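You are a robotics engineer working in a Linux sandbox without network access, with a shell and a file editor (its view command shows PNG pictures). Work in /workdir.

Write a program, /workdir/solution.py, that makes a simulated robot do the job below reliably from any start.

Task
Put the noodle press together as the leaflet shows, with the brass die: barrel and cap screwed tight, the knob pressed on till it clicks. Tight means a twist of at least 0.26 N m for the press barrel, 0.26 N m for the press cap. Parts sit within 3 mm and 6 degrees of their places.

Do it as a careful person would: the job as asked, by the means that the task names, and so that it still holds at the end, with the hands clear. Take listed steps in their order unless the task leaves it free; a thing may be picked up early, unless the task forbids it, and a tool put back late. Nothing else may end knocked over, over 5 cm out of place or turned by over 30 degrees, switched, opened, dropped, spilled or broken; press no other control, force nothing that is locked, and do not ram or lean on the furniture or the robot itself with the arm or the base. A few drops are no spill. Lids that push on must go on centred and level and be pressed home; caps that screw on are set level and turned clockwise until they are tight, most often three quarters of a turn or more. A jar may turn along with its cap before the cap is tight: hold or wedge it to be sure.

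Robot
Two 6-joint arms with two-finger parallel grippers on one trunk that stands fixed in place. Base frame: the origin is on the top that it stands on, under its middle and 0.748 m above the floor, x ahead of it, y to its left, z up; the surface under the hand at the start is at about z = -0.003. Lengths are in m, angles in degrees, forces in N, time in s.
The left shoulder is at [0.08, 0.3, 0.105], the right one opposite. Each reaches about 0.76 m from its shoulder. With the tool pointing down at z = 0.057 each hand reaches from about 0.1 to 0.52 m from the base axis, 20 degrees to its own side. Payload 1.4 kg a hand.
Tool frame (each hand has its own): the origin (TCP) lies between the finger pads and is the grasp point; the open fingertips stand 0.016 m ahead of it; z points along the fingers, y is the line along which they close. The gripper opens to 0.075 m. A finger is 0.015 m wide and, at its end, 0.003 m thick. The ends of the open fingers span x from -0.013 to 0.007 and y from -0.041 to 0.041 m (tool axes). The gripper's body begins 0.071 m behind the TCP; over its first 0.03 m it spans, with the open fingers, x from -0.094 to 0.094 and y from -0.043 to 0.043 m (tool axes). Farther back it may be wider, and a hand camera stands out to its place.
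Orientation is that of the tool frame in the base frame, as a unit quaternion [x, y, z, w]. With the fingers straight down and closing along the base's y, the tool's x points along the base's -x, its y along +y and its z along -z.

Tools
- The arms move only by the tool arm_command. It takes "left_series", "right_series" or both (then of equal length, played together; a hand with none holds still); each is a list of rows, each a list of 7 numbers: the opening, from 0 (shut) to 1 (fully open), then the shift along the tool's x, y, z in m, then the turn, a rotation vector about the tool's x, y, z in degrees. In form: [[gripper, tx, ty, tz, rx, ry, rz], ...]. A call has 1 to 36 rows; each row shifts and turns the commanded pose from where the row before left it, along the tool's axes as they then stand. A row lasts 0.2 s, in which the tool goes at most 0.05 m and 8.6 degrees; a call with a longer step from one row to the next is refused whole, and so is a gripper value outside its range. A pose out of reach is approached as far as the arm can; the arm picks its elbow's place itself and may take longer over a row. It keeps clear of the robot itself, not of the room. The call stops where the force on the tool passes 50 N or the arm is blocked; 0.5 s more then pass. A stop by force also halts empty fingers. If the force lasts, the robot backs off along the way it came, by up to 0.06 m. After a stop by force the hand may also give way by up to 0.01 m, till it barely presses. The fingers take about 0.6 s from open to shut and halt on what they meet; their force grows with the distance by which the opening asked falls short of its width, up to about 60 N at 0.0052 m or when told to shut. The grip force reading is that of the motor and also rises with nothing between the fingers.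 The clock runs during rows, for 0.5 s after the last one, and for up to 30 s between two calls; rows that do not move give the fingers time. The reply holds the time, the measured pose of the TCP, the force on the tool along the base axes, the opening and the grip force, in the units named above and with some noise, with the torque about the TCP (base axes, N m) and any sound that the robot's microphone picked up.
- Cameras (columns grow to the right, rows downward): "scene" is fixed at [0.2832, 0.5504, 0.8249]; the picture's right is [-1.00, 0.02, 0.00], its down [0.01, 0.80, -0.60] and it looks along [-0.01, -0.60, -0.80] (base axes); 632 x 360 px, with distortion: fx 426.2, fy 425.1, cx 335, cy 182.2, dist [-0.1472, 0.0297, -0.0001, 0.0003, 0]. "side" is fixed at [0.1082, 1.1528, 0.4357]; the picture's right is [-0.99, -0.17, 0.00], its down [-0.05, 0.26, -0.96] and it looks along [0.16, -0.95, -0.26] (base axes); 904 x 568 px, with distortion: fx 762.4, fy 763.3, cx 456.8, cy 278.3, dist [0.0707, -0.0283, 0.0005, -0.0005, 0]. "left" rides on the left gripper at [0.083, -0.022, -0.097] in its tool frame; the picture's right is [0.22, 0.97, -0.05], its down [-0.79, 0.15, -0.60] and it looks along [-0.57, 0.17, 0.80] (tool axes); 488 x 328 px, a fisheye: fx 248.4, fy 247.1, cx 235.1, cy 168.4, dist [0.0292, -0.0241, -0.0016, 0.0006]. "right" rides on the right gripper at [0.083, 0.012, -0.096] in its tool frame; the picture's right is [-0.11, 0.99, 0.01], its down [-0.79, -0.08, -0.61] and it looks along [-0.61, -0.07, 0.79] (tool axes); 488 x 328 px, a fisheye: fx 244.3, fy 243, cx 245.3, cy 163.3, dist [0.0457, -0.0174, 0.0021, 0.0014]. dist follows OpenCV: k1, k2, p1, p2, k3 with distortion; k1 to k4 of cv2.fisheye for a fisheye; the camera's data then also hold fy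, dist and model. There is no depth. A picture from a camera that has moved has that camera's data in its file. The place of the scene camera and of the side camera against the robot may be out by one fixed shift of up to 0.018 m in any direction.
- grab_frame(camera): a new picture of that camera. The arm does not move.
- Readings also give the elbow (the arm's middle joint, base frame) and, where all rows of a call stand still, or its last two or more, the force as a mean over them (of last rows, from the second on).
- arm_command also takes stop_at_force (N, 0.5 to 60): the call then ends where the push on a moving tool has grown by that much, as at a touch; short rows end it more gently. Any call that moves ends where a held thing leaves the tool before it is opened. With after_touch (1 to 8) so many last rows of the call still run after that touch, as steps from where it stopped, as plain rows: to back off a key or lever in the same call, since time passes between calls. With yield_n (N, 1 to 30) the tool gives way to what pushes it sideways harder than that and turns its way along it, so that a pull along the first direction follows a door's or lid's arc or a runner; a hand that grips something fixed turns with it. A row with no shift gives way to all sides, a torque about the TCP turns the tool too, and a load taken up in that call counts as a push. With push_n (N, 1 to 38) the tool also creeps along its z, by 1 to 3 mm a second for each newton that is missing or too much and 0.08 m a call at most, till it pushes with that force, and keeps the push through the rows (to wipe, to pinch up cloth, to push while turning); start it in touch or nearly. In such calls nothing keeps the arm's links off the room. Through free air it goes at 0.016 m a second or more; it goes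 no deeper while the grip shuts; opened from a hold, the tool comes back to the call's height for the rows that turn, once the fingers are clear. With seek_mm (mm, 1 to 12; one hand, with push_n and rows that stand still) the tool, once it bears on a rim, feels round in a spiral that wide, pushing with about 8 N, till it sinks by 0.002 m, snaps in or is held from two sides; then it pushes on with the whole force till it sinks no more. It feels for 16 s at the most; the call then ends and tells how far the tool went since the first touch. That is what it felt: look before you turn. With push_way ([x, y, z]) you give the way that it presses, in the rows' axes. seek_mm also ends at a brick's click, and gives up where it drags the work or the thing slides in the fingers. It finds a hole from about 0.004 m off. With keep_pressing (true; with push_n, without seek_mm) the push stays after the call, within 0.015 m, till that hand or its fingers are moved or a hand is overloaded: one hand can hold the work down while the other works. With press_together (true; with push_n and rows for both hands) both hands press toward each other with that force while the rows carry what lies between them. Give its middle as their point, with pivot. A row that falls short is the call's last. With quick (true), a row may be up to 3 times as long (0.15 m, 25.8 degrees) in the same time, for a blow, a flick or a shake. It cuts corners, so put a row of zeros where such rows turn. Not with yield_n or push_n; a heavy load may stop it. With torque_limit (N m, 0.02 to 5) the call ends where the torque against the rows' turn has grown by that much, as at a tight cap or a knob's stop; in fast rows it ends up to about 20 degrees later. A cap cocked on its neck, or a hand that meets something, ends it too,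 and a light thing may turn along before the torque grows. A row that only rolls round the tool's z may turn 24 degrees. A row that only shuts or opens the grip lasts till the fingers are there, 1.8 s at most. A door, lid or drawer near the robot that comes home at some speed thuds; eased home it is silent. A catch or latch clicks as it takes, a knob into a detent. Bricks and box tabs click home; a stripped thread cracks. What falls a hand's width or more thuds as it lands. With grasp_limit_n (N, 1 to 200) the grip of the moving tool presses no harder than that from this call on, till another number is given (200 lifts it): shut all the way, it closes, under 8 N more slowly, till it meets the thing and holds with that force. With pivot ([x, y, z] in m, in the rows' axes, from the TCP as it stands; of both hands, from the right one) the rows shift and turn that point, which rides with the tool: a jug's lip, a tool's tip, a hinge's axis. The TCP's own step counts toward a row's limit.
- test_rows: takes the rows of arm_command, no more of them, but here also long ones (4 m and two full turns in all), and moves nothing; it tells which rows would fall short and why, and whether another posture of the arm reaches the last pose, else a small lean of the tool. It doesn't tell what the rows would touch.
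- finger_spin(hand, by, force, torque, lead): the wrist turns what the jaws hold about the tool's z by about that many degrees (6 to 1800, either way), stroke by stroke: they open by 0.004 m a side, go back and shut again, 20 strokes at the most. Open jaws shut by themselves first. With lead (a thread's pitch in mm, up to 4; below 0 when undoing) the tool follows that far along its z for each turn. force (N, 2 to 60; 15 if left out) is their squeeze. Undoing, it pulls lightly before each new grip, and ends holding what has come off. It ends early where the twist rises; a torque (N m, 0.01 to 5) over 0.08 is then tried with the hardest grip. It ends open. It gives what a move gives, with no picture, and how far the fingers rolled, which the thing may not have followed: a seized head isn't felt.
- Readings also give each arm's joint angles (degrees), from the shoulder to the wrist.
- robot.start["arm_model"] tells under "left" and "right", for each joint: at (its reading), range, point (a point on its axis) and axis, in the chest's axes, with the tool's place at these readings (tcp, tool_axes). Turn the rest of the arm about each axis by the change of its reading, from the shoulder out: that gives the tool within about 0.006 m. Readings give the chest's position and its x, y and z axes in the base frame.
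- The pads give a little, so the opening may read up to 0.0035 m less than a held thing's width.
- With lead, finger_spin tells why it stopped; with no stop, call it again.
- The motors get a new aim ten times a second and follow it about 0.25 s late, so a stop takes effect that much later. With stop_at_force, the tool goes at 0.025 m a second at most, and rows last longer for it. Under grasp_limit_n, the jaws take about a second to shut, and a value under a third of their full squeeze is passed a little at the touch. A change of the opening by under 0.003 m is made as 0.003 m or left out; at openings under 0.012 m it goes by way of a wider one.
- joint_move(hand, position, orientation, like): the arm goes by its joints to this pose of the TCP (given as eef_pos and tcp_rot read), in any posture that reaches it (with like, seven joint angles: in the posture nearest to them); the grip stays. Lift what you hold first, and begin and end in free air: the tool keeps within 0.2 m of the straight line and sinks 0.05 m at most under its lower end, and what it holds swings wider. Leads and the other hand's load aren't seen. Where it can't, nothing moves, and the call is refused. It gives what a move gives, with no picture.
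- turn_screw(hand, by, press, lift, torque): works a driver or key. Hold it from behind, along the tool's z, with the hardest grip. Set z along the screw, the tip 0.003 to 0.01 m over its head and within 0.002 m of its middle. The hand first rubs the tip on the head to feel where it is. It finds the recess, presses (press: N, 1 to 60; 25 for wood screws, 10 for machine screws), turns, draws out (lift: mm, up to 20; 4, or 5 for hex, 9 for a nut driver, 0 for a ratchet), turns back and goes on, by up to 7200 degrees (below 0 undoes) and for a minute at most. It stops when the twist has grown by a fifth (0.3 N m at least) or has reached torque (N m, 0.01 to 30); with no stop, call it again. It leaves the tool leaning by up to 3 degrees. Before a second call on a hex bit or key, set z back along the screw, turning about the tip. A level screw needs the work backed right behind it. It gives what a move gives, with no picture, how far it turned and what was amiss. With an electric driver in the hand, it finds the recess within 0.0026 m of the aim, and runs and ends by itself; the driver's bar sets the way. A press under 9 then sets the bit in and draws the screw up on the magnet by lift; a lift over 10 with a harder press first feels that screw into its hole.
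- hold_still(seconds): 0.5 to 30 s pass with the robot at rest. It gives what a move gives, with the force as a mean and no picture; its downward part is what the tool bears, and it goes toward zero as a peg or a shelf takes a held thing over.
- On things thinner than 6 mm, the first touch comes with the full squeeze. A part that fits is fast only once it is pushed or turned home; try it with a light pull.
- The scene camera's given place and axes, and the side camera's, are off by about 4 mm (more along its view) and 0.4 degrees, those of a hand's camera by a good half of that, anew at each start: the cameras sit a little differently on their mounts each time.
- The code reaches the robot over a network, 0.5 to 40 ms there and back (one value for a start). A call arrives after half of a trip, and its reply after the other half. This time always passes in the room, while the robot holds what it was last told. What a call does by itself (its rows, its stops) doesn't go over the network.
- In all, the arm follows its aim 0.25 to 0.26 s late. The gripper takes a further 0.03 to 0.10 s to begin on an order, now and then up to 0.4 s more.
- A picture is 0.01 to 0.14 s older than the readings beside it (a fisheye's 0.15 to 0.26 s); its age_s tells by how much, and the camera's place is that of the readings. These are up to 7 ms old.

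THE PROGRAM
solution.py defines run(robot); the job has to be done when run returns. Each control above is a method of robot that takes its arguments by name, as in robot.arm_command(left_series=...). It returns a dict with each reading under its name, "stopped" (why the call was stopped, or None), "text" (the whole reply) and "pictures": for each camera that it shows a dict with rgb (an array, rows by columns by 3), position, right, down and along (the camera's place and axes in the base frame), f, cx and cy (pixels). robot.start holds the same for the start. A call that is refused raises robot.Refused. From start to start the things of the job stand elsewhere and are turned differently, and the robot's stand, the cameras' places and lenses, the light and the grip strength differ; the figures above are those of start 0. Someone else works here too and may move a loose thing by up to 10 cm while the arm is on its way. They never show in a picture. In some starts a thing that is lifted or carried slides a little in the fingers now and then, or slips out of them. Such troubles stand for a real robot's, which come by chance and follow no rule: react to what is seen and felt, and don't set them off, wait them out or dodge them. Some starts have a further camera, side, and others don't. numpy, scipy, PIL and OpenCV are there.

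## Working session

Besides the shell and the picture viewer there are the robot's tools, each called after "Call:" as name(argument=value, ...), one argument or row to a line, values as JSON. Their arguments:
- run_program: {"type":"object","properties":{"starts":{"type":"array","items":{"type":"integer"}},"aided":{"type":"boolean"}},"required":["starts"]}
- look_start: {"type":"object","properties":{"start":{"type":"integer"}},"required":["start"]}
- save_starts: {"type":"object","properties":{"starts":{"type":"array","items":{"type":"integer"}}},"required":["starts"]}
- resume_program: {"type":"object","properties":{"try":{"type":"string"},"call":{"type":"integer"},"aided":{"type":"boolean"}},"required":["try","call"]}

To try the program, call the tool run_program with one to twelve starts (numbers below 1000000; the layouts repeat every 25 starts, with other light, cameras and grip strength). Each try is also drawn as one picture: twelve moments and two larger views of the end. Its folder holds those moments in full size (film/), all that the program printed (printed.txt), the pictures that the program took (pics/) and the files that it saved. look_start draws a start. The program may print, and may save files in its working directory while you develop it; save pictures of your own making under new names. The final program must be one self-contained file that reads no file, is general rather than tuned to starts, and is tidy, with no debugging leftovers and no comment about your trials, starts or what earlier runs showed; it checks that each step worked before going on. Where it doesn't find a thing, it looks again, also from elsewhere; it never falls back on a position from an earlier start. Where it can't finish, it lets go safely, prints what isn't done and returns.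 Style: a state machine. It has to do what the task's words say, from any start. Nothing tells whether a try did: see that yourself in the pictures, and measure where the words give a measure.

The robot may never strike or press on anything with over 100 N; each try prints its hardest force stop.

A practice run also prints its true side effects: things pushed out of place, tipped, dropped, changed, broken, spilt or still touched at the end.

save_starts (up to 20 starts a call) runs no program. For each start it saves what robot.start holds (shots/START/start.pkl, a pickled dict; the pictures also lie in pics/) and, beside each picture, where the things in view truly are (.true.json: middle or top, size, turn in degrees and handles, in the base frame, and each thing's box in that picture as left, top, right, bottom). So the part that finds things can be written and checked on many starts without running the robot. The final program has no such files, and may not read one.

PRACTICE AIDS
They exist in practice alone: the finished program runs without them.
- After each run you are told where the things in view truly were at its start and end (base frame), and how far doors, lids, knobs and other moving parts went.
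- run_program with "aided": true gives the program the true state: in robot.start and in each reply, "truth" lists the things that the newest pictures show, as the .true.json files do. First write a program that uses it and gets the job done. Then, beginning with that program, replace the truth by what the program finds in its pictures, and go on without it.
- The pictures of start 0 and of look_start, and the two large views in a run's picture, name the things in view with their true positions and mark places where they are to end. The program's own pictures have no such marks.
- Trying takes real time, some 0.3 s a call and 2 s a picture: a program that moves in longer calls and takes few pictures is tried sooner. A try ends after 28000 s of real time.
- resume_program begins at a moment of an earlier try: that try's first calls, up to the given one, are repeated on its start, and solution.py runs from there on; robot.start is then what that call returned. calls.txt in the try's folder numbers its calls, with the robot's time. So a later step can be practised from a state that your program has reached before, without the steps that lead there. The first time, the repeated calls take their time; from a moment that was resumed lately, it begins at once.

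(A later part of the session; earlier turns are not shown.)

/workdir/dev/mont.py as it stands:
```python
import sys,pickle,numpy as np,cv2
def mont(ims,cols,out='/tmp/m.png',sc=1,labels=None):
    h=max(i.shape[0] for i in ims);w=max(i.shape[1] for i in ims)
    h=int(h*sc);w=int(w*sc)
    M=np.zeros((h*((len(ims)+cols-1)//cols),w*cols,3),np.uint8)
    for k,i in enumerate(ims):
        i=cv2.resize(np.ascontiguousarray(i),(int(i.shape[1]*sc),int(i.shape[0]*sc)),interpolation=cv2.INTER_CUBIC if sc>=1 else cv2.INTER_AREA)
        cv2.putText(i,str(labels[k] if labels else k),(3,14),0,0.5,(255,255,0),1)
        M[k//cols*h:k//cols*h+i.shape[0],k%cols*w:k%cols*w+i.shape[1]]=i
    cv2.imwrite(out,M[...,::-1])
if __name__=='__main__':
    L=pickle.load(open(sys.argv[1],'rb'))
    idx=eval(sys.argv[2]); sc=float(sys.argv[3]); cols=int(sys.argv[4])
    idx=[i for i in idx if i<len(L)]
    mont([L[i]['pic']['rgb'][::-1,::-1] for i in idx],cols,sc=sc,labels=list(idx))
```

```bash
cd /workdir && cat src/p0_geom.py src/p1_shapes.py src/p2_view.py src/p4_find.py
```

```text
"""Puts the noodle press together: brass die, barrel, piston, cap and knob, in that order.

The hand cameras find the parts by fitting their outlines.  Every fit also refines one joint
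estimate of the table's height, the parts' size and the errors of the arms' readings.  The wrists
cannot point straight down as high as the press stands, so the hands work with leaning fingers
and screw about the press's axis in strokes.  Job, at the end, is the state machine.

Lengths are in metres and angles in radians; DEG and MM mark numbers given in other units.
"""
from dataclasses import dataclass, replace
from enum import Enum, auto
from itertools import chain, product

import cv2
import numpy as np
from scipy.spatial.transform import Rotation

DEG = np.pi / 180
MM = 0.001
UP = np.array([0.0, 0.0, 1.0])
SIDES = ("left", "right")
norm = np.linalg.norm
inverse = np.linalg.inv


# ---------------------------------------------------------------------------------- geometry

def skew(v):
    return np.array([[0, -v[2], v[1]], [v[2], 0, -v[0]], [-v[1], v[0], 0]], float)


def rotation(vector):
    """The matrix of a rotation vector."""
    return cv2.Rodrigues(np.asarray(vector, float))[0]


def rotation_vector(matrix):
    return Rotation.from_matrix(matrix).as_rotvec()


def turn_between(a, b):
    """The rotation vector that takes direction a to direction b the shortest way."""
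    axis = np.cross(a, b)
    return axis / (norm(axis) + 1e-12) * np.arctan2(norm(axis), np.dot(a, b))


def frame(position=(0, 0, 0), axes=np.eye(3)):
    pose = np.eye(4)
    pose[:3, :3], pose[:3, 3] = axes, position
    return pose


def transform(pose, points):
    return np.asarray(points) @ pose[:3, :3].T + pose[:3, 3]


def moved(pose, step):
    """The pose shifted by step[:3] and turned by step[3:] about its own origin (outer axes)."""
    return frame(pose[:3, 3] + step[:3], rotation(step[3:]) @ pose[:3, :3])


def difference(pose, start):
    """The step that moves start to pose."""
    return np.r_[pose[:3, 3] - start[:3, 3], rotation_vector(pose[:3, :3] @ start[:3, :3].T)]


def shifted(pose, shift):
    return frame(pose[:3, 3] + shift, pose[:3, :3])


def turned_about(pose, point, vector):
    turn = rotation(vector)
    return frame(point - turn @ point, turn) @ pose


def twist_map(point, axes=np.eye(3)):
    """Takes a small shift and a small turn about point, in these axes, to a twist at the origin."""
    return np.block([[axes, skew(point) @ axes], [np.zeros((3, 3)), axes]])


def heading(angle):
    return np.array([np.cos(angle), np.sin(angle), 0.0])


def bearing(vector):
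    return np.arctan2(vector[1], vector[0])


def wrapped(angle):
    return (angle + np.pi) % (2 * np.pi) - np.pi


def leaning(toward, lean):
    """Tool axes with a level closing line and the fingers leaning from plumb toward a heading."""
    return rotation(UP * toward) @ rotation([0, -lean, 0]) @ np.diag([-1.0, 1.0, -1.0])


# ------------------------------------------------------------------------------------ shapes

class Solid:
    """A turned body.  Its profile lists (radius, height) in mm, counter-clockwise; a third
    number marks a rounded corner, which shows only where it forms the outline."""

    def __init__(self, profile, place=np.eye(4)):
        self.corners = np.array([corner[:2] for corner in profile]) * MM
        self.sharp = [len(corner) == 2 for corner in profile]
        self.faces = np.roll(self.corners, -1, 0) - self.corners
        self.normals = self.faces[:, ::-1] * [1, -1] / norm(self.faces, axis=1, keepdims=True)
        self.place, self.into = place, inverse(place)

    def edges(self, eye, spacing):
        """Points on the edges that face the eye, their tangents, and which lie on the outline."""
        eye = transform(self.into, eye)
        away, facing = norm(eye[:2]) + 1e-9, bearing(eye)
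        found = []
        for i, (radius, height) in enumerate(self.corners):
            if radius > 0:
                count = max(6, int(2 * np.pi * radius / spacing))
                angle = (np.arange(count) + 0.5) * 2 * np.pi / count
                below, above = (n[0] * (away * np.cos(angle) - radius) + n[1] * (eye[2] - height) > 0
                                for n in self.normals[[i - 1, i]])
                keep = (below | above) if self.sharp[i] else (below ^ above)
                c, s = np.cos(angle[keep] + facing), np.sin(angle[keep] + facing)
                found.append(np.column_stack([radius * c, radius * s, height + 0 * c,
                                              -s, c, 0 * c, (below ^ above)[keep]]))
            normal, (wider, higher) = self.normals[i], self.faces[i]
            count = round(np.hypot(wider, higher) / spacing)
            if normal[0] < 0.05 or count == 0:
                continue
            grazing = (radius - normal[1] * (eye[2] - height) / normal[0]) / away
            if abs(grazing) < 1:
                along = (np.arange(count)[:, None] + 0.5) / count
                for angle in facing + np.arccos(grazing) * np.array([1, -1]):
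                    tangent = wider * heading(angle) + higher * UP
                    points = radius * heading(angle) + height * UP + along * tangent
                    found.append(np.hstack([points, np.tile([*tangent / norm(tangent), 1], (count, 1))]))
        found = np.vstack(found)
        return transform(self.place, found[:, :3]), found[:, 3:6] @ self.place[:3, :3].T, found[:, 6] > 0

    def hides(self, points, eye):
        """Which points this body hides from the eye."""
        points = transform(self.into, points)
        ray = transform(self.into, eye) - points
        ray /= norm(ray, axis=1, keepdims=True)
        a, b, c = ((u[:, :2] * v[:, :2]).sum(1) for u, v in ((ray, ray), (ray, points), (points, points)))
        radius, height = self.corners.T[:, :, None]
        wider, higher = self.faces.T[:, :, None]
        flat = higher == 0
        slope = wider / np.where(flat, 1, higher)
        reach = (height - points[:, 2]) / (ray[:, 2] + 1e-12)
        out = np.sqrt(np.abs(a * reach ** 2 + 2 * b * reach + c)) - radius
        hit = flat & (reach > 0.6 * MM) & (out * (out - wider) < 0)
        cone, growth = radius + slope * (points[:, 2] - height), slope * ray[:, 2]
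        square, linear = a - growth ** 2 + 1e-12, b - cone * growth
        root = linear ** 2 - square * (c - cone ** 2)
        for sign in (1, -1):
            reach = (sign * np.sqrt(np.abs(root)) - linear) / square
            up = points[:, 2] + reach * ray[:, 2] - height
            hit |= (root > 0) & (reach > 0.6 * MM) & (up * (up - higher) < 0)
        return hit.any(0)


def tube(start, end, radius):
    """A round bar between two points (all in mm)."""
    length = norm(end - start)
    return Solid([(0, 0), (radius, 0, 1), (radius, length, 1), (0, length)],
                 frame(start * MM, rotation(turn_between(UP, end - start))))


class Shape:
    """A part of middling size: its origin is the middle of its foot, its z is its axis."""

    def __init__(self, *solids):
        self.solids = solids
        self.radius, self.height = np.vstack([solid.corners for solid in solids]).max(0)

    def edges(self, eye, spacing):
        points, tangents, outline = map(np.concatenate, zip(*(s.edges(eye, spacing) for s in self.solids)))
        seen = ~self.hides(points, eye)
        return points[seen], tangents[seen], outline[seen]

    def hides(self, points, eye):
        return np.any([solid.hides(points, eye) for solid in self.solids], axis=0)


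RING = Solid([(65.8, 1.5), (84.8, 1.5), (84.8, 9.9), (65.8, 9.9)])
NECK = Solid([(18.3, 76.8), (32.9, 76.8), (32.9, 83.5), (24.2, 83.5), (24.2, 95.4), (22.9, 95.4),
              (22.9, 90.8), (18.3, 90.8)])
LEGS = [tube(r0 * heading(angle) + z0 * UP, r1 * heading(angle) + z1 * UP, 5.1)
        for angle in (0, 120 * DEG, 240 * DEG)
        for r0, z0, r1, z1 in ((75.4, 11.2, 61.1, 68.6), (56.7, 74.1, 32, 80.3))]
SHAPES = {
    "stand": Shape(RING, NECK, *LEGS),
    "die": Shape(Solid([(0, 0.5), (21.8, 0.5), (21.8, 7), (18.3, 7), (18.3, 1.6), (0, 1.6)])),
    "barrel": Shape(Solid([(25.5, 0), (28.6, 0), (28.6, 16.7), (23.6, 16.7), (23.6, 92.6),
                           (20.9, 92.6), (20.9, 12), (25.5, 12)])),
    "piston": Shape(Solid([(0, 0.5), (20, 0.5), (20, 9.2), (4.6, 9.2), (4.6, 114.5), (3.65, 114.5),
                           (3.65, 127.7), (0, 127.7)])),
    "cap": Shape(Solid([(24, 0), (27.7, 0), (27.7, 12.6), (9.4, 12.6), (9.4, 20), (5.3, 20),
                        (5.3, 10), (24, 10)])),
    "knob": Shape(Solid([(0, 0), (12.35, 0), (12.35, 16.9), (19.6, 18.6, 1), (22.1, 20.7, 1), (22.1, 30.7, 1),
                         (20.4, 33.4, 1), (12.3, 37.2, 1), (0, 38.1, 1)])),
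}
ROUND_STAND = Shape(RING, NECK)
TRAY_FLOOR, TRAY_RIM = 4 * MM, 12 * MM

# One finger in the tool's axes, y counted from its pad: the edges that its camera sees, and its hull.
FINGER_EDGES = np.array([[(-41, 1.66, -23), (-6.2, 0, 16.3)], [(4, 0.66, 17.6), (5.4, 3, 16.65)],
                         [(5.4, 3, 16.65), (5.75, 7.7, -11.4)], [(5.75, 7.7, -11.4), (5.6, 20.55, -41.9)]]) * MM
FINGER_HULLS = [np.array(hull) * MM for hull in (
    [(5, 0, 17), (-7, 0, 17), (5, 3, 17), (-7, 3, 17), (6, 0, -11), (6, 8, -11), (-31, 0, -11), (-31, 8, -11)],
    [(6, 0, -11), (6, 8, -11), (-31, 0, -11), (-31, 8, -11), (6, 25, -48), (6, 28, -62), (6, 0, -62),
     (-80, 0, -62), (-60, 38, -62)])]


# ---------------------------------------------------------------------------------- pictures

@dataclass
class Posture:
    """An arm as its motors tell it."""
    pose: np.ndarray       # of the tool
    joints: np.ndarray
    jacobian: np.ndarray
    weight: np.ndarray     # torque of the arm's own weight on each joint
    way: np.ndarray        # the way each joint turned last, from -1 to 1


class View:
    """One picture from a hand's fisheye camera."""
    CHANNELS = np.float32([[0.33, 0.34, 0.33], [0.8, 0, -0.8], [0.5, -1, 0.5]])
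    DIRECTIONS = 12

    def __init__(self, picture, side, posture, mount, gap):
        self.side, self.posture, self.gap = side, posture, gap
        self.focal = np.array([picture["f"], picture["fy"]])
        self.centre = np.array([picture["cx"], picture["cy"]])
        self.lens = np.r_[np.asarray(picture["dist"])[3::-1], 1.0]
        raw = np.asarray(picture["rgb"], np.float32)
        self.colour = cv2.GaussianBlur(raw, (0, 0), 1.0)
        self.image = cv2.GaussianBlur(raw, (0, 0), 0.9) @ self.CHANNELS.T
        self.image[..., 0] = cv2.GaussianBlur(raw @ self.CHANNELS[0], (0, 0), 0.6)
        self.clear = self._clear_of_gripper(mount)
        gripper = self.colour[(cv2.erode(np.uint8(~self.clear), np.ones((15, 15))) > 0) & (self.colour.max(2) > 12)]
        self.colour /= np.median(gripper / gripper.mean(1, keepdims=True), axis=0)
        self._edge_maps = {}

    def project(self, points):
        """Pixels of points given in the camera's axes."""
        off = np.hypot(points[..., 0], points[..., 1]) + 1e-12
        angle = np.arctan2(off, points[..., 2])
        bent = angle * np.polyval(self.lens, np.minimum(angle ** 2, 2.0))
        return points[..., :2] * (bent / off)[..., None] * self.focal + self.centre

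    def _clear_of_gripper(self, mount):
        rows, columns = np.indices(self.colour.shape[:2])
        rim = norm((np.dstack([columns, rows]) - self.centre) / self.focal, axis=2) > 0.9
        clear = np.uint8(~(rim & (self.colour.max(2) < 10)))
        body = np.array([(x, y, z) for x in (-90, 5) for y in (-60, 60) for z in (-56, -100)]) * MM
        fingers = [(hull + [0, self.gap / 2, 0]) * [1, sign, 1] for hull in FINGER_HULLS for sign in (1, -1)]
        for hull in fingers + [body]:
            dense = (hull[:, None] + hull).reshape(-1, 3) / 2
            pixels = self.project(transform(inverse(mount), dense)).round().astype(np.int32)
            cv2.fillConvexPoly(clear, cv2.convexHull(pixels), 0)
        return cv2.erode(clear, np.ones((5, 5)), borderValue=0) > 0

    def index(self, pixels):
        """Rows and columns of pixels; those outside land on the border, which is never clear."""
        pixels = (pixels + 0.5).astype(int)
        return tuple(np.clip(pixels[..., 1 - i], 0, self.clear.shape[i] - 1) for i in (0, 1))

    @staticmethod
    def _edge_worth(across, along, light):
        """From 0 to 1: how plainly an edge shows, by the squared gradients across and along it."""
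        return across / (across + 6 * along + (1 + 0.03 * light) ** 2)

    def edge_match(self, pixels, normals, slack):
        """How plainly edges with these normals show within slack pixels of these places."""
        if not self._edge_maps:
            gx, gy = (cv2.Sobel(self.image, -1, *order, scale=1 / 8) for order in ((1, 0), (0, 1)))
            xx, xy, yy = (gx * gx).sum(2), (gx * gy).sum(2), (gy * gy).sum(2)
            maps = []
            for angle in np.arange(self.DIRECTIONS) * np.pi / self.DIRECTIONS:
                c, s = float(np.cos(angle)), float(np.sin(angle))
                across = c * c * xx + 2 * c * s * xy + s * s * yy
                beside = [cv2.warpAffine(across, np.float32([[1, 0, k * c], [0, 1, k * s]]), across.shape[::-1])
                          for k in (1.5, -1.5)]
                crest = (across >= np.maximum(*beside)) & self.clear
                maps.append(np.uint8(250 * crest * self._edge_worth(across, xx + yy - across, self.image[..., 0])))
            self._edge_maps[0] = np.array(maps)
        if slack not in self._edge_maps:
            disc = cv2.getStructuringElement(cv2.MORPH_ELLIPSE, (2 * slack + 1, 2 * slack + 1))
            self._edge_maps[slack] = np.array([cv2.GaussianBlur(cv2.dilate(layer, disc), (0, 0), slack / 2)
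                                               for layer in self._edge_maps[0]])
        direction = np.arctan2(normals[..., 1], normals[..., 0]) * self.DIRECTIONS / np.pi
        return self._edge_maps[slack][(direction.round().astype(int) % self.DIRECTIONS, *self.index(pixels))] / 250

    def edges_near(self, pixels, normals):
        """For each pixel the plainest few edges along its normal: their offsets and their worth."""
        offsets = np.arange(-6, 6.1, 0.5)
        line = pixels[:, None] + offsets[:, None] * normals[:, None]
        aside = 1.2 * normals[:, None, ::-1] * [1, -1]
        one, middle, other = (cv2.remap(self.image, np.float32(line + k * aside), None, cv2.INTER_CUBIC,
                                        borderMode=cv2.BORDER_REPLICATE) for k in (-1, 0, 1))
        mean = (one + middle + other) / 3
        across = norm(mean[:, 4:] - mean[:, :-4], axis=2) / 2
        along = norm(one - other, axis=2)[:, 3:-3] / 2.4
        before, at, after = across[:, :-2], across[:, 1:-1], across[:, 2:]
        crest = (at > before) & (at >= after)
        worth = crest * self._edge_worth(at ** 2, along ** 2, mean[:, 3:-3, 0])
        places = offsets[3:-3] + crest * 0.25 * (before - after) / np.minimum(before - 2 * at + after, -1e-6)
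        best = np.argsort(-worth, axis=1)[:, :4]
        return np.take_along_axis(places, best, 1), np.take_along_axis(worth, best, 1)

    def colours(self, pixels):
        """Colours at pixels, balanced so that the gripper is grey."""
        return self.colour[self.index(pixels)]


# ----------------------------------------------------------------------------------- finding

BODY_HEIGHTS = {"stand": 9 * MM, "die": 4 * MM, "barrel": 40 * MM, "piston": 8 * MM, "cap": 11 * MM, "knob": 27 * MM}
BLUE = -0.05               # the warmth of colour below which something is a tray


def floor_of(name):
    return 0.0 if name == "stand" else TRAY_FLOOR


def ramp(value, nought, one):
    return np.clip((value - nought) / (one - nought), 0, 1)


def warmth_of(colour):
    return (colour[..., 0] - colour[..., 2]) / (colour[..., 0] + colour[..., 2] + 10)


def body_points(name):
    """Points of a part at which its colour is taken."""
    radius = SHAPES[name].radius * (0.89 if name == "stand" else 0.6)
    return np.array([radius * heading(angle) + BODY_HEIGHTS[name] * UP for angle in np.arange(8) * 45 * DEG])


def colour_match(view, name, pixels):
    """From 0 to 1: whether the pixels are grey like the stand, red like the knob, or brass."""
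    seen = view.clear[view.index(pixels)][..., None] + 1e-6
    colour = (view.colours(pixels) * seen).sum(-2) / seen.sum(-2)
    if name == "stand":
        return ramp(np.abs(warmth_of(colour)), 0.14, 0.06) * ramp(colour.mean(-1), 190, 120)
    red, green, blue = np.moveaxis(colour, -1, 0)
    redness = ramp((red - green) / np.maximum(red - blue, 1), 0.5, 0.65)
    return ramp(warmth_of(colour), 0, 0.14) * (0.2 + 0.8 * (redness if name == "knob" else 1 - redness))


def grounded(world, view, name, place):
    """Where a part that shows over this place stands: on a tray if there is blue round it, else lower."""
    camera, foot = world.camera(view), place + (world.table + floor_of(name)) * UP
    ring = [foot + (SHAPES[name].radius + 8 * MM) * heading(angle) for angle in np.arange(24) * 15 * DEG]
    pixels = view.project(transform(inverse(camera), ring))
    if not np.any(view.clear[view.index(pixels)] & (warmth_of(view.colours(pixels)) < BLUE)):
        ray = foot - camera[:3, 3]
        foot -= ray / ray[2] * floor_of(name)
    return foot - world.table * UP


def sightings(world, view, name):
    """Scores and places on the table where a picture seems to show this part upright."""
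    camera = world.camera(view)
    shape = ROUND_STAND if name == "stand" else SHAPES[name]
    height = camera[2, 3] - world.table - floor_of(name)
    large = shape.height > 0.05
    step, slack = (4 if large else 3) / view.focal[0], 3 if large else 2
    scores, places = [np.zeros(0)], [np.zeros((0, 3))]
    for dip in np.arange(step, 72 * DEG, step):
        foot = np.array([height * np.tan(dip), 0, -height])
        turns = Rotation.from_rotvec(np.arange(0, 2 * np.pi, step / np.sin(dip))[:, None] * UP).as_matrix()
        middles = view.project(turns @ (foot + UP * shape.height / 3) @ camera[:3, :3])
        turns = turns[((middles > 0) & (middles < view.clear.shape[::-1])).all(1)]
        into = np.float32(turns.transpose(0, 2, 1) @ camera[:3, :3])
        colour = colour_match(view, name, view.project((body_points(name) + foot) @ into))
        turns, into, colour = turns[colour > 0.1], into[colour > 0.1], colour[colour > 0.1]
        for size in world.size * np.array([0.95, 1, 1.05] if large else [1]) if len(turns) else []:
            points, tangents, outer = shape.edges(-foot / size, 10 * MM if large else 4 * MM)
            points, tangents = points[outer] * size, tangents[outer]
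            outward = points * [1, 1, 0] / norm(points[:, :2], axis=1, keepdims=True)
            pixels, ahead, around = (view.project(np.float32(points + foot + nudge) @ into)
                                     for nudge in (0, MM * tangents, 12 * MM * outward))
            seen = view.clear[view.index(pixels)]
            edges = view.edge_match(pixels, (ahead - pixels)[..., ::-1] * [1, -1], slack)
            edges = (edges * seen).sum(1) / np.maximum(seen.sum(1), 0.8 * len(points))
            on_tray = (ramp(warmth_of(view.colours(around)), -0.03, -0.12) * seen).sum(1) / (seen.sum(1) + 1)
            ground = 1 if name == "stand" else 0.6 + 0.4 * on_tray
            scores.append(edges * ground * (0.3 + 0.7 * colour) * (1.15 - 0.4 * norm(foot)))
            places.append((turns @ foot + camera[:3, 3]) * [1, 1, 0])
    scores, places, found = np.concatenate(scores), np.vstack(places), []
    for other in world.carried_by("table"):
        room = max(SHAPES[other].radius, shape.radius) + 10 * MM
        scores[norm((places - world.position(other))[:, :2], axis=1) < room] = 0
    while len(found) < 3 and scores.any():
        best = scores.argmax()
        found.append((scores[best], grounded(world, view, name, places[best])))
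        scores[norm(places - places[best], axis=1) < 0.03] = 0
    return found


def adopt(world, view, name, place):
    """Enters a sighting into the estimate if the whole outline of the part fits there."""
    before, trials = world.saved(), []
    for yaw in np.arange(0, 120, 20) * DEG if name == "stand" else [0]:
        world.restore(before)
        world.begin(view)
        doubt = [0.1, 0.1, 0, 0, 0, 8 * DEG] if name == "stand" else [0.1, 0.1, 0.3 * MM, 0, 0, 0]
        world.put(name, "table", frame(place, rotation(UP * yaw)), doubt)
        world.pin(view, name)
        trials.append((world.try_fit(view, [name]), world.saved()))
    fit, state = max(trials, key=lambda trial: trial[0].merit)
    if fit.quality < 0.65:
        return False
    world.restore(state)
    world.accept(fit)
    return True


def find(world, views, name, near=None):
    """Looks for a part in the pictures; a sighting counts if most other pictures bear it out."""
    seen = [(score, place, view) for view in views for score, place in sightings(world, view, name)
            if score > 0.55 or near is not None and score > 0.35 and norm((place - near)[:2]) < 0.13]
    before = world.saved()
    for _, place, view in sorted(seen, key=lambda sighting: -sighting[0])[:5]:
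        if adopt(world, view, name, place):
            votes = 0.5
            for other in views:
                if other is not view:
                    world.begin(other)
                    fit = world.try_fit(other, [name])
                    if fit.share > 0.5:
                        votes += 1 if fit.quality > 0.65 else -1
                        if fit.quality > 0.65:
                            world.accept(fit)
            if votes > 0:
                return True
        world.restore(before)
    return False


class Ground:
    """What a picture shows of the ground round a place.  The trays are blue and flat; where the
    blue ends there is a tray's rim, or something lies there."""
    CELL = 3 * MM

    def __init__(self, world, view, place):
        ticks = np.arange(-45, 46) * self.CELL
        self.points = np.dstack(np.meshgrid(place[0] + ticks, place[1] + ticks, world.table + 9 * MM))
        pixels = view.project(transform(inverse(world.camera(view)), self.points))
        hidden = world.hidden(view, self.points.reshape(-1, 3)).reshape(len(ticks), -1)
        for name in world.carried_by("table"):
            hidden |= norm((self.points - world.position(name))[..., :2], axis=2) < SHAPES[name].radius * world.size
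        seen = view.clear[view.index(pixels)] & ~self._widened(hidden, 4 * MM)
        colours = view.colours(pixels)
        blue = cv2.medianBlur(np.uint8(warmth_of(colours) < BLUE), 3) > 0
        self.tray, self.other = seen & blue, seen & ~blue & (colours.max(2) > 28)

    def _widened(self, cells, by):
        across = 2 * round(by / self.CELL) + 1
        disc = cv2.getStructuringElement(cv2.MORPH_ELLIPSE, (across, across))
        return cv2.dilate(np.uint8(cells), disc) > 0

    def bumps(self):
        return self.points[self.tray & self._widened(self.other, self.CELL)]

    def bare_spots(self, radius):
        """Places on a tray with nothing that near them."""
        taken = self._widened(np.pad(~self.tray, 1, constant_values=True), radius)[1:-1, 1:-1]
        return self.points[~taken] + (TRAY_FLOOR - 9 * MM) * UP
```

```bash
cd /workdir && cat src/p3_world.py; cat dev/off.py dev/log.py; cat build.sh
```

```text
# ------------------------------------------------------------------------------ the estimate

PLAINLY = 0.5              # the quality of a fit from which on a thing counts as seen


@dataclass
class Thing:
    carrier: str           # "table", "stand", or the side of the hand that holds it
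    place: np.ndarray      # its expected pose on the carrier


@dataclass
class Outline:
    """Expected edge points in a picture."""
    pixels: np.ndarray
    normals: np.ndarray
    slopes: np.ndarray     # change of the pixels with the estimated numbers
    outer: np.ndarray      # which points lie on a silhouette
    share: float           # how much of the whole is in sight


@dataclass
class Fit:
    quality: float         # from 0 to 1: how much of the silhouette was met by edges
    share: float
    merit: float = -np.inf
    mean: np.ndarray = None
    spread: np.ndarray = None


class World:
    """A Kalman filter over the errors of both arms and cameras, the table's height, the parts'
    size and the pose of every part.  Its measurements are edges in the hands' pictures."""
    ARM_DOUBT = np.r_[np.array([1, 1.5, 1.2, 1.8, 1.2, 2.5]) * DEG,            # joints' zeros
                      np.array([0.01, 0.15, 0.25, 0.35, 0.25, 0.01]) * DEG,    # sag for each N m
                      np.full(6, 0.6 * DEG),                                   # joints' scales
                      np.array([0.05, 0.08, 0.06, 0.1, 0.1, 0.2]) * DEG,       # backlash
                      np.full(3, 2 * MM), np.full(3, 0.3 * DEG),               # foot of the arm
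                      np.full(3, 3.5 * MM), np.full(3, 0.3 * DEG)]             # tool
    PLAY = np.array([0.07, 0.1, 0.1, 0.14, 0.14, 0.16]) * DEG
    MOUNT_DOUBT = np.r_[2 * MM, 2 * MM, 3.5 * MM, np.full(3, 0.2 * DEG)]
    MODEL_DOUBT = np.r_[np.full(3, 0.15 * MM), np.full(3, 0.12 * DEG), 0.002]

    def __init__(self, mounts):
        self.mounts = mounts
        self.things = {}
        self.last_joints = {side: np.zeros(6) for side in SIDES}
        doubts = {"table": [8 * MM], "size": [0.03], "model": self.MODEL_DOUBT}
        doubts.update({name: np.zeros(6) for name in SHAPES})
        for side in SIDES:
            doubts.update({("arm", side): self.ARM_DOUBT, ("play", side): self.PLAY,
                           ("mount", side): self.MOUNT_DOUBT})
        ends = np.cumsum([len(doubt) for doubt in doubts.values()])
        self.slot = {key: slice(end - len(doubts[key]), end) for key, end in zip(doubts, ends)}
        self.mean = np.zeros(ends[-1])
        self.spread = np.diag(np.concatenate(list(doubts.values())) ** 2)

    # What is estimated

    def value(self, key):
        return self.mean[self.slot[key]]

    @property
    def size(self):
        return 1 + self.value("size")[0]

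    @property
    def table(self):
        return self.value("table")[0]

    def loosen(self, key, doubt, keep=1.0):
        """Keeps only that share of what is known about some numbers, and adds new doubt."""
        slot = self.slot[key]
        self.mean[slot] *= keep
        self.spread[slot] *= keep
        self.spread[:, slot] *= keep
        self.spread[slot, slot] += np.diag(np.square(doubt))

    def put(self, name, carrier, place, doubt):
        self.things[name] = Thing(carrier, place)
        self.loosen(name, doubt, keep=0.0)

    def carried_by(self, carrier):
        return [name for name, thing in self.things.items() if thing.carrier == carrier]

    def standing(self):
        """The things with a known place that no hand holds."""
        return self.carried_by("table") + (self.carried_by("stand") if "stand" in self.things else [])

    def mount(self, side):
        return self.mounts[side] @ moved(np.eye(4), self.value(("mount", side)))

    @staticmethod
    def _arm_errors(posture):
        """How each of an arm's unknowns moves its tool."""
        jacobian, pose = posture.jacobian, posture.pose
        middle = np.array([0, 15, 85, 55, 90, 0]) * DEG
        return np.hstack([jacobian, jacobian * posture.weight, jacobian * (posture.joints - middle),
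                          jacobian * posture.way, twist_map(-pose[:3, 3]), np.kron(np.eye(2), pose[:3, :3])])

    def _play_kept(self, side, posture):
        return np.exp(-np.abs(posture.joints - self.last_joints[side]).max() / (25 * DEG))

    def tool_error(self, side, posture):
        """The step from where a tool is read to where it truly is."""
        play = self.value(("play", side)) * self._play_kept(side, posture)
        return self._arm_errors(posture) @ self.value(("arm", side)) + posture.jacobian @ play

    def tool(self, side, posture):
        return moved(posture.pose, self.tool_error(side, posture))

    def camera(self, view):
        return self.tool(view.side, view.posture) @ self.mount(view.side)

    def place(self, name):
        """A part's pose on its carrier."""
        thing, step = self.things[name], self.value(name)
        if thing.carrier in SIDES:
            return moved(np.eye(4), step) @ thing.place
        place = moved(thing.place, step)
        if thing.carrier == "stand":
            place[:3, 3] *= self.size
        return place

    def _carrier_pose(self, name, posture):
        carrier = self.things[name].carrier
        if carrier in SIDES:
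            return self.tool(carrier, posture)
        return self.pose("stand") if carrier == "stand" else frame(UP * self.table)

    def pose(self, name, posture=None):
        """A part's pose in the base frame; a held one needs the posture of its arm."""
        return self._carrier_pose(name, posture) @ self.place(name)

    def position(self, name):
        return self.pose(name)[:3, 3]

    # What a picture should show

    def _twists(self, name, view):
        """How a hand, the table or a part moves with each of the estimated numbers."""
        twists = np.zeros((6, len(self.mean)))
        if name == "table":
            twists[2, self.slot[name]] = 1
        elif name in SIDES:
            at_tool = twist_map(view.posture.pose[:3, 3])
            twists[:, self.slot["arm", name]] = at_tool @ self._arm_errors(view.posture)
            twists[:, self.slot["play", name]] = at_tool @ view.posture.jacobian
        else:
            carrier, base = self.things[name].carrier, self._carrier_pose(name, view.posture)
            pivot = base[:3, 3] if carrier in SIDES else self.position(name)
            twists = self._twists(carrier, view)
            twists[:, self.slot[name]] = twist_map(pivot, base[:3, :3])
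        return twists

    def hidden(self, view, points, but=None):
        """Which points lie behind a known part."""
        eye = self.camera(view)[:3, 3]
        rays = (points - eye) / norm(points - eye, axis=1, keepdims=True)
        hidden = np.zeros(len(points), bool)
        for name in self.standing() + self.carried_by(view.side):
            if name != but:
                shape, pose = SHAPES[name], self.pose(name, view.posture)
                to_middle = transform(pose, UP * shape.height / 2) - eye
                near = norm(np.cross(rays, to_middle), axis=1) < 1.1 * np.hypot(shape.radius, shape.height / 2)
                if near.any():
                    into = inverse(pose)
                    hidden[near] |= shape.hides(transform(into, points[near]) / self.size,
                                                transform(into, eye) / self.size)
        return hidden

    def _between_fingers(self, view, points):
        """Which points the camera sees in the gap of its own fingers."""
        points = transform(inverse(self.tool(view.side, view.posture)), points)
        return ((np.abs(points[:, 1]) < view.gap / 2 - 3 * MM) & (points[:, 2] > -50 * MM)
                & (norm(points, axis=1) < 0.07) & (abs(self.mount(view.side)[1, 3]) < view.gap / 2 + 5 * MM))

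    def _edge_points(self, view, name, eye):
        """Points and tangents in the base frame, which are outer ones, and the centre of scaling."""
        if name == "fingers":
            rows = [np.r_[start + (end - start) * along + [0, view.gap / 2, 0], end - start] * ([1, sign, 1] * 2)
                    for sign in (1, -1) for start, end in FINGER_EDGES
                    for along in np.linspace(0, 1, 4 + int(norm(end - start) / (3 * MM)))[1:-1]]
            rows, tool = np.array(rows), self.tool(view.side, view.posture)
            points = transform(tool, rows[:, :3])
            return points, rows[:, 3:] @ tool[:3, :3].T, np.ones(len(rows), bool), points
        shape, pose = SHAPES[name], self.pose(name, view.posture)
        eye = transform(inverse(pose), eye) / self.size
        spacing = min(4 * MM, 3 * norm(eye - UP * shape.height / 2) / view.focal[0])
        points, tangents, outer = shape.edges(eye, spacing)
        centre = self.position("stand") if self.things[name].carrier == "stand" else pose[:3, 3]
        return transform(pose, points * self.size), tangents @ pose[:3, :3].T, outer, centre

    def outline(self, view, names):
        camera = self.camera(view)
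        into = inverse(camera)
        camera_twists = self._twists(view.side, view)
        camera_twists[:, self.slot["mount", view.side]] = twist_map(camera[:3, 3], camera[:3, :3])
        pieces, whole, middle = [], 0, None
        for name in names:
            points, tangents, outer, centre = self._edge_points(view, name, camera[:3, 3])
            middle = points.mean(0) if middle is None else middle
            whole += outer.sum()
            pixels = view.project(transform(into, points))
            seen = view.clear[view.index(pixels)] | self._between_fingers(view, points) | (name == "fingers")
            seen[seen] = ~self.hidden(view, points[seen], but=name)
            growth = (points - centre)[seen] / self.size
            points, tangents, pixels = points[seen], tangents[seen], pixels[seen]
            nudged = view.project(transform(into, points[:, None] + 1e-5 * np.eye(3)))
            shift = (nudged - pixels[:, None]).transpose(0, 2, 1) / 1e-5
            twists = self._twists(view.side if name == "fingers" else name, view) - camera_twists
            model = self.slot["model"].start
            twists[:, model:model + 6] = twist_map(middle)
            slopes = np.concatenate([shift, np.cross(points[:, None], shift)], axis=2) @ twists
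            slopes[:, :, self.slot["size"]] = shift @ growth[:, :, None]
            slopes[:, :, model + 6:model + 7] = shift @ (points - middle)[:, :, None]
            along = (shift @ tangents[:, :, None])[:, :, 0]
            normals = along[:, ::-1] * [1, -1] / (norm(along, axis=1, keepdims=True) + 1e-12)
            pieces.append((pixels, normals, slopes, outer[seen]))
        pixels, normals, slopes, outer = map(np.concatenate, zip(*pieces))
        return Outline(pixels, normals, slopes, outer, outer.sum() / max(whole, 1))

    # Fitting

    def begin(self, view):
        """Takes note of a new picture: the joints' play has changed since the last one."""
        keep = 0.97 * self._play_kept(view.side, view.posture)
        self.loosen(("play", view.side), self.PLAY * np.sqrt(1 - keep ** 2), keep)
        self.last_joints[view.side] = view.posture.joints

    def pin(self, view, name):
        """Learns that a part shows in this picture about where it is now expected."""
        slopes = self.outline(view, [name]).slopes
        if len(slopes):
            shared = self.spread @ slopes.mean(0).T
            self.spread -= shared @ np.linalg.solve(slopes.mean(0) @ shared + 9 * np.eye(2), shared.T)

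    @staticmethod
    def _guesses(view, outline, root):
        """A few distinct corrections, in units of doubt, that bring the outline onto edges."""
        random = np.random.default_rng(0)
        some = np.argsort(random.random(len(outline.outer)) - 0.5 * outline.outer)[:130]
        slopes = (outline.slopes[some] @ root).reshape(-1, len(root))
        shapes, sizes, axes = np.linalg.svd(slopes / np.sqrt(len(some)), full_matrices=False)
        wide = sizes > 0.5
        if sizes[0] < 1.0:
            return [np.zeros(len(root))]
        sizes, axes = sizes[wide], axes[wide]
        shapes = np.float32(shapes[:, wide] * sizes * np.sqrt(len(some))).T
        cloud = 1.3 * random.standard_normal((int(np.clip(300 * sizes[0], 500, 5000)), len(sizes)))
        for slack in (6, 4, 3, 2, 2, 1, 1):
            if slack > max(2, sizes[0]):
                continue
            pixels = np.float32(outline.pixels[some]) + (np.float32(cloud) @ shapes).reshape(len(cloud), -1, 2)
            match = view.edge_match(pixels, outline.normals[some], slack).mean(1)
            best = cloud[np.argsort(0.004 * (cloud ** 2).sum(1) - match)[:60]]
            jitter = random.standard_normal((14, *best.shape)) * np.minimum(0.6, 0.55 * slack / sizes)
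            cloud = np.vstack([best, *(best + jitter)])
        guesses = [np.zeros(len(sizes))]
        for guess in best:
            if len(guesses) < 4 and all(norm((guess - other) * sizes) > 1.5 for other in guesses):
                guesses.append(guess)
        return [guess @ axes for guess in guesses]

    def _refine(self, view, names, root, guess):
        """Draws the outline onto the nearest edges, from a guess; the estimate stays as it is."""
        prior, fit = self.mean, Fit(0.0, 0.0)
        for widths in ((2, 1.5, 1.2, 1), (1, 0.8, 0.7, 0.7, 0.7)):
            self.mean = prior + root @ guess
            outline = self.outline(view, names)
            self.mean = prior
            if outline.outer.sum() < 12:
                return Fit(0.0, outline.share)
            offsets, worth = view.edges_near(outline.pixels, outline.normals)
            slopes = np.einsum("ni,nij->nj", outline.normals, outline.slopes) @ root
            offsets = offsets + (slopes @ guess)[:, None]
            trust = np.where(outline.outer, 1.5, 0.7)
            for width in widths:
                pull = worth * np.exp(-0.5 * ((offsets - (slopes @ guess)[:, None]) / width) ** 2)
                total = pull.sum(1)
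                weights = trust / (total + 0.25)
                firmness = np.eye(len(root)) + slopes.T @ (slopes * (weights * total)[:, None])
                guess = np.linalg.solve(firmness, slopes.T @ (weights * (pull * offsets).sum(1)))
            merit = 0.5 * np.mean(trust * np.log1p(total / 0.25)) * min(len(total), 150) - 0.5 * guess @ guess
            fit = Fit(np.mean(np.minimum(total / 0.35, 1)[outline.outer]), outline.share, merit,
                      prior + root @ guess, root @ np.linalg.solve(firmness, root.T))
        return fit

    def try_fit(self, view, names):
        """The best fit of these parts, taken together, to a picture."""
        self.loosen("model", self.MODEL_DOUBT, keep=0.0)
        outline = self.outline(view, names)
        if outline.outer.sum() < 12:
            return Fit(0.0, outline.share)
        root = np.linalg.cholesky(self.spread + 1e-12 * np.eye(len(self.mean)))
        fits = [self._refine(view, names, root, guess) for guess in self._guesses(view, outline, root)]
        return max(fits, key=lambda fit: fit.merit)

    def accept(self, fit):
        self.mean, self.spread = fit.mean.copy(), (fit.spread + fit.spread.T) / 2

    def fit(self, view, names):
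        """Fits parts to a picture and learns from it if they are plainly there."""
        fit = self.try_fit(view, names)
        if fit.quality >= PLAINLY:
            self.accept(fit)

    def _fit_moved(self, view, names, doubt, shift=0):
        before = self.saved()
        self.value(names[0])[:3] += shift
        self.loosen(names[0], doubt)
        fit = self.try_fit(view, names)
        self.restore(before)
        return fit

    def track(self, view, names, doubt, shifts=()):
        """Fits parts to a picture, allowing that the first may have moved by about doubt, and if
        that fits poorly, by one of the shifts.  Returns how plainly the parts are there; 1 if the
        picture cannot show them."""
        fit = self.try_fit(view, names)
        if fit.mean is None:
            return 1.0
        other = self._fit_moved(view, names, doubt)
        if other.merit > fit.merit + 8 and other.quality > 0.6:
            fit = other
        if fit.quality < 0.75:
            others = [self._fit_moved(view, names, doubt, shift) for shift in shifts]
            fit = max([other for other in others if other.quality > max(0.75, fit.quality + 0.15)],
                      key=lambda other: other.merit * other.quality, default=fit)
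        if fit.quality >= PLAINLY:
            self.accept(fit)
        return fit.quality

    def saved(self):
        return dict(self.things), self.mean.copy(), self.spread.copy()

    def restore(self, saved):
        self.things, self.mean, self.spread = dict(saved[0]), saved[1].copy(), saved[2].copy()


"""offline harness: execs the src parts"""
import glob, pickle, time, sys
exec(compile(''.join(open(f).read() for f in sorted(glob.glob('/workdir/src/p*.py'))), 'src', 'exec'))
from mont import mont
np.set_printoptions(suppress=True, precision=2, linewidth=170)
def load(p): return pickle.load(open(p if p.endswith('pkl') else glob.glob('/workdir/runs/'+p+'/log.pkl')[0],'rb'))
def mkview(e, W):
    v=View(e['pic'], e['side'], Posture(**e['posture']), W.mount(e['side']), e['gap']); v.picture=e['pic']; return v
def world_at(e):
    W=World(e['mounts']); W.things={k:Thing(*t) for k,t in e['things'].items()}; W.mean=e['mean'].copy(); W.spread=e['spread'].copy()
    W.last_joints[e['side']]=e['posture']['joints']; return W
def draw(W, v, names=None, sc=2, crop=False, flip=True, pad=25):
    im=cv2.resize(np.asarray(v.picture['rgb'],np.uint8),None,fx=sc,fy=sc,interpolation=cv2.INTER_CUBIC)
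    allp=[]
    for n in (names if names is not None else list(W.things)):
        if n!='fingers' and (n not in W.things or W.things[n].carrier not in('table','stand',v.side)): continue
        o=W.outline(v,[n]); allp.append(o.pixels)
        for p,ou in zip(o.pixels,o.outer):
            cv2.circle(im,tuple(((p+.5)*sc*16-8).round().astype(int).tolist()),12,(0,255,0) if ou else (255,0,255),-1,cv2.LINE_AA,4)
    if crop and allp and len(np.vstack(allp)):
        P=np.vstack(allp); a=np.maximum(0,(P.min(0)-pad)*sc).astype(int); b=((P.max(0)+pad)*sc).astype(int); im=im[a[1]:b[1],a[0]:b[0]]
    return im[::-1,::-1] if flip else im
TN={'stand':'press stand','die':'brass die','barrel':'press barrel','piston':'press piston','cap':'press cap','knob':'wooden knob','star':'star die'}
def truths(L):
    T={}
    for e in L:
        for t in e['truth'] or []:
            for k,n in TN.items():
                if t['name']==n: T[k]=t
    return T
def foot(t): return np.r_[t['centre'][:2],t['foot_top_z'][0]]
class FakeRobot:
    def __init__(s,start=0): s.start=pickle.load(open(f'/workdir/shots/{start%25}/start.pkl','rb'))
def hands_at(W,start=0):
    r=FakeRobot(start); st=r.start
    return [Hand(r,s,Arm(st['arm_model'][s],np.array(st['chest position'])),W) for s in SIDES]

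# ---- development only
import pickle, time, copy
np.set_printoptions(suppress=True, precision=2, linewidth=170)
LOG = []
_View_init = View.__init__
def _vi(self, picture, *a):
    _View_init(self, picture, *a); self.picture = picture
View.__init__ = _vi
class Spy:
    def __init__(s, robot): s.robot = robot; s.start = robot.start; s.Refused = robot.Refused; s.truth = robot.start.get('truth'); s.n = 0
    def __getattr__(s, k):
        def f(**kw):
            r = getattr(s.robot, k)(**kw); s.n += 1
            if k == 'grab_frame': s.truth = r.get('truth')
            return r
        return f
_look = Hand.look
def _lk(self):
    v = _look(self)
    LOG.append(dict(side=self.side, pic=v.picture, posture=dict(v.posture.__dict__), gap=v.gap, truth=self.robot.truth, call=self.robot.n,
                    things={k: (t.carrier, t.place) for k, t in self.world.things.items()}, mean=self.world.mean.copy(), spread=self.world.spread.copy(), mounts=self.world.mounts))
    return v
Hand.look = _lk
def dump():
    pickle.dump(LOG, open('log.pkl', 'wb'))
#!/bin/bash
# build.sh [dev files...]
cd /workdir; cat src/p*.py "$@" > solution.py; python3 -m py_compile solution.py
```

```bash
cd /workdir && ls runs | tail -12; tail -50 runs/023_start24/trace.txt | cut -c1-220; cat dev/trace.py
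```

```text
021_start16
022_start16
023_start1
023_start11
023_start12
023_start2
023_start24
023_start3
023_start4
023_start41
023_start44
023_start48
   stroke h 172.0 ([0.382, 0.099], [0.162, 0.182], -110.0, 0) 16 10 10 12 10 11 10 16 16 | F 10 10 10 6 5 5 5 6 4
   pic72 stand 0.85/0.5/110 0.86/0.5/110 [-0.3  0.   0.   0.   0.  -0.1] at [376.   98.9  -4.2] ([0.382, 0.099], [-0.009, 0.087], -123.0, 0) 
   settle [ 0.9 -0.4  0.7  0.1 -0.1  0. ] [ 3.3  2.8  0.5 -0.2 -1.1  0.4]
   gap 54.8 size 0.984
   stroke h 171.4 ([0.382, 0.099], [0.162, 0.182], 143.0, 0) 9 11 7 13 9 7 9 12 14 | F 9 8 6 9 1 3 4 4 4
   pic73 stand 0.84/0.5/109 0.85/0.5/109 [ 0.1  0.1  0.   0.  -0.   0. ] at [376.2  98.9  -4.2] ([0.382, 0.099], [-0.009, 0.087], -123.0, 0) 
   settle [-0.6 -0.2 -0.1 -0.1  0.1 -0. ] [ 2.7  2.6  0.4 -0.3 -1.   0.4]
   gap 55.1 size 0.984
   stroke h 170.9 ([0.382, 0.099], [0.161, 0.181], 35.0, 0) 13 13 14 11 10 11 11 7 13 | F 10 10 8 9 7 3 4 4 3
   pic74 stand 0.84/0.5/108 0.84/0.5/108 [-0.1 -0.2 -0.  -0.  -0.  -0.1] at [376.1  98.7  -4.2] ([0.382, 0.099], [-0.009, 0.087], -123.0, 0) 
   settle [ 0.8  0.3  0.3  0.2 -0.1  0.2] [ 3.5  2.9  0.6 -0.1 -1.1  0.5]
   gap 53.8 size 0.984
   stroke h 170.4 ([0.382, 0.099], [0.16, 0.181], -74.0, 0) 12 14 10 12 8 13 7 14 15 14 | F 7 8 10 7 10 5 4 5 4 3
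   pic75 stand 0.85/0.5/108 0.85/0.5/108 [-0.2  0.2 -0.  -0.  -0.   0. ] at [375.9  99.   -4.2] ([0.382, 0.099], [-0.009, 0.087], -123.0, 0) 
   settle [-0.5 -0.7  0.2 -0.2  0.1 -0.1] [ 3.   2.2  0.8 -0.3 -1.1  0.4]
   gap 54.8 size 0.984
   stroke h 169.8 ([0.382, 0.099], [0.16, 0.18], 172.0, 0) 14 9 11 10 11 10 29 26 | F 11 10 10 9 12 4 9 10
   pic76 stand 0.82/0.5/101 0.82/0.5/101 [ 0.1 -0.4  0.1  0.   0.   0.3] at [376.   98.5  -4.2] ([0.382, 0.099], [-0.009, 0.087], -123.0, 0) 
   settle [ 0.4  0.3 -1.3  0.   0.2  0.3] [ 3.4  2.5 -0.4 -0.3 -0.9  0.7]
   gap 54.5 size 0.984
   stroke h 168.9 ([0.382, 0.099], [0.159, 0.18], 91.0, 0) 32 34 35 43 43 44 88 85 | F 19 19 18 17 18 18 18 19
== CHECK ['cap'] left call 772 t 916.0 
   pic77 stand 0.83/0.6/105 0.83/0.6/104 [ 0.7  0.3  0.   0.   0.  -0.2] at [376.7  98.8  -4.2] ([0.382, 0.099], [-0.009, 0.087], -123.0, 0) 
   pic77 cap 0.77/0.9/81 0.78/0.9/82 [ 0.2 -0.1  0.   0.  -0.   0. ] at [376.9  98.8 162.1] ([0.382, 0.099], [0.159, 0.179], 75.0, 0) 
   check cap [ 0.1  0.  -6.8  0.6  0.4 -0. ] ([0.382, 0.099], [0.159, 0.179], 75.0, 0) ([0.382, 0.099], [-0.009, 0.087], -123.0, 0)
== PLAN ['knob'] left call 773 t 916.0 
   gomiss 2.4 0.9
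!! PLAN: the right hand cannot reach its goal
== PLAN ['knob'] right call 774 t 920.5 
!! PLAN: the right hand cannot reach its goal
== PLAN ['knob'] right call 774 t 920.5 
!! PLAN: the right hand cannot reach its goal
== PLAN ['knob'] right call 774 t 920.5 
!! PLAN: the right hand cannot reach its goal
== PLAN ['knob'] right call 774 t 920.5 
!! PLAN: the right hand cannot reach its goal
== PLAN ['knob'] right call 774 t 920.5 
!! PLAN: the right hand cannot reach its goal
== PLAN ['knob'] right call 774 t 920.5 
!! PLAN: the right hand cannot reach its goal
== PLAN ['knob'] right call 774 t 920.5 
!! PLAN: the right hand cannot reach its goal
== PLAN ['knob'] right call 774 t 920.5 
!! PLAN: the right hand cannot reach its goal
== PLAN ['knob'] right call 774 t 920.5 
!! PLAN: the right hand cannot reach its goal
== FINISH ['knob'] right call 774 t 920.5 
   gomiss 8.3 2.4
!! Not done: knob.
maxrss 281
TN={'stand':'press stand','die':'brass die','barrel':'press barrel','piston':'press piston','cap':'press cap','knob':'wooden knob','star':'star die'}
OUT=open('trace.txt','w')
_print=print
def T(*a): _print(*a,file=OUT); OUT.flush()
def print(*a):
    T('!!',*a)
    if not str(a[0]).startswith('check'): _print(*a)
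K6=np.array([1e3,1e3,1e3,57.3,57.3,57.3])
JOB=[None]
def tr(n):
    t=[t for t in (JOB[0].robot.truth or []) if t['name']==TN[n]]
    return (t[0]['centre'][:2],t[0]['foot_top_z'],t[0]['yaw'],t[0]['tilt']) if t else None
def _wrap_state(k):
    f=getattr(Job,k)
    def g(s):
        g=s.grasp
        if k!='choose': T('==',k.upper(),s.todo[:1],s.hand.side,'call',s.robot.n,'t',getattr(s.robot,'t',0),'%s hold %.0f swing %.0f lean %.0f cost %.1f r %.2f'%(g.hand.side,g.hold*1e3,wrapped(g.toward-g.hand.bearing(s.world.position(s.name)))/DEG,g.lean/DEG,g.cost,g.hand.distance(s.world.position(s.name))) if k=='take' else '')
        if k=='set_down': _print('set down',s.name)
        n=s.todo[:1]
        r=f(s)
        if k=='check': T('   check',n[0],(s.world.value(n[0])*K6).round(1),tr(n[0]),tr('stand'))
        return r
    setattr(Job,k,g)
SNAP={}
for _s in State:
    if hasattr(Job,_s.name.lower()): _wrap_state(_s.name.lower())
_tf=World.try_fit; FITS=[]
def _tf2(s,v,n):
    f=_tf(s,v,n); FITS.append(f); del FITS[:-4]; return f
World.try_fit=_tf2
_track=World.track
def _track2(s,v,names,*a,**k):
    FITS.clear(); b=s.pose(names[0],v.posture); r=_track(s,v,names,*a,**k); d=difference(s.pose(names[0],v.posture),b)*K6
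    T(f'   pic{len(LOG)-1}',names[0],' '.join(f'{f.quality:.2f}/{f.share:.1f}/{f.merit:.0f}' for f in FITS),d.round(1),'at',(s.pose(names[0],v.posture)[:3,3]*1e3).round(1),tr(names[0]),'' if r>=.5 else 'FAILED')
    LOG[-1]['after']=s.mean.copy(); LOG[-1]['things_after']={k:(t.carrier,t.place) for k,t in s.things.items()}
    return r
World.track=_track2
def rel():
    s=JOB[0]
    if not s.todo or s.name not in s.world.things or 'stand' not in s.world.things: return None
    p=s.world.pose(s.name,s.hand.posture); return np.r_[(p[:3,3]-s.world.position('stand'))/s.world.size*1e3,p[:2,2]/DEG].round(1)
_rd=Hand._read
def _rd2(self,r):
    _rd(self,r); self.robot.t=r.get('time_s')
    if getattr(self,'tracing',None) and (self.tracing!='load' or self.load.any()): T('        .',rel(),self.force,self.moment,'lag %.1f'%((self.pose[2,3]-self.goal[2,3])*1e3))
    if r.get('stopped'): T('   STOP',r['stopped'],'at',self.position)
    if r.get('heard'): T('   HEARD',r['heard'],self.force)
Hand._read=_rd2
_lower=Hand.lower
def _lower2(s,pose,*a,**k):
    s.tracing=bool(s.world.carried_by(s.side))
    try: r=_lower(s,pose,*a,**k)
    finally: s.tracing=False
    T('   lower',r,rel(),'miss',(difference(pose,s.pose)*K6).round(1),s.force); return r
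Hand.lower=_lower2
_cu=Hand.catch_up
def _cu2(s):
    m=difference(s.goal,s.pose); T('   gomiss %.1f %.1f'%(norm(m[:3])*1e3,norm(m[3:])/DEG)); _cu(s)
Hand.catch_up=_cu2
_se=Hand.settle
def _se2(s,*a):
    t=s.trim.copy(); _se(s,*a); T('   settle',((s.trim-t)*K6).round(1),(s.trim*K6).round(1))
Hand.settle=_se2
_grip=Hand.grip
def _grip2(s,o,*a,**k):
    _grip(s,o,*a,**k)
    if o==0: T('   gap %.1f'%(s.gap*1e3),'size %.3f'%s.world.size)
Hand.grip=_grip2
_tw=Job.twist; TW=[]
def _tw2(s,a):
    t=_tw(s,a); TW.append((t,s.hand.force[2])); return t
Job.twist=_tw2
_st=Job.stroke
def _st2(s,*a,**k):
    TW.clear(); r=_st(s,*a,**k); T('   stroke h %.1f'%(s.height()*1e3),tr(s.name),' '.join('%.0f'%(t[0]*100) for t in TW),'| F',' '.join('%.0f'%t[1] for t in TW)); return r
Job.stroke=_st2
_pr=Job.press
def _pr2(s):
    s.hand.tracing='load'
    try: return _pr(s)
    finally: s.hand.tracing=False
Job.press=_pr2
_find=find
def find(world,views,name,*a,**k):
    r=_find(world,views,name,*a,**k); T('   find',name,r,len(views),'last pic',len(LOG)-1,(world.position(name)*1e3).round(1) if r else ''); return r
def run(robot):
    j=JOB[0]=Job(Spy(robot))
    try: j.run()
    finally: dump(); import resource; T('maxrss',resource.getrusage(0).ru_maxrss//1024)
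```

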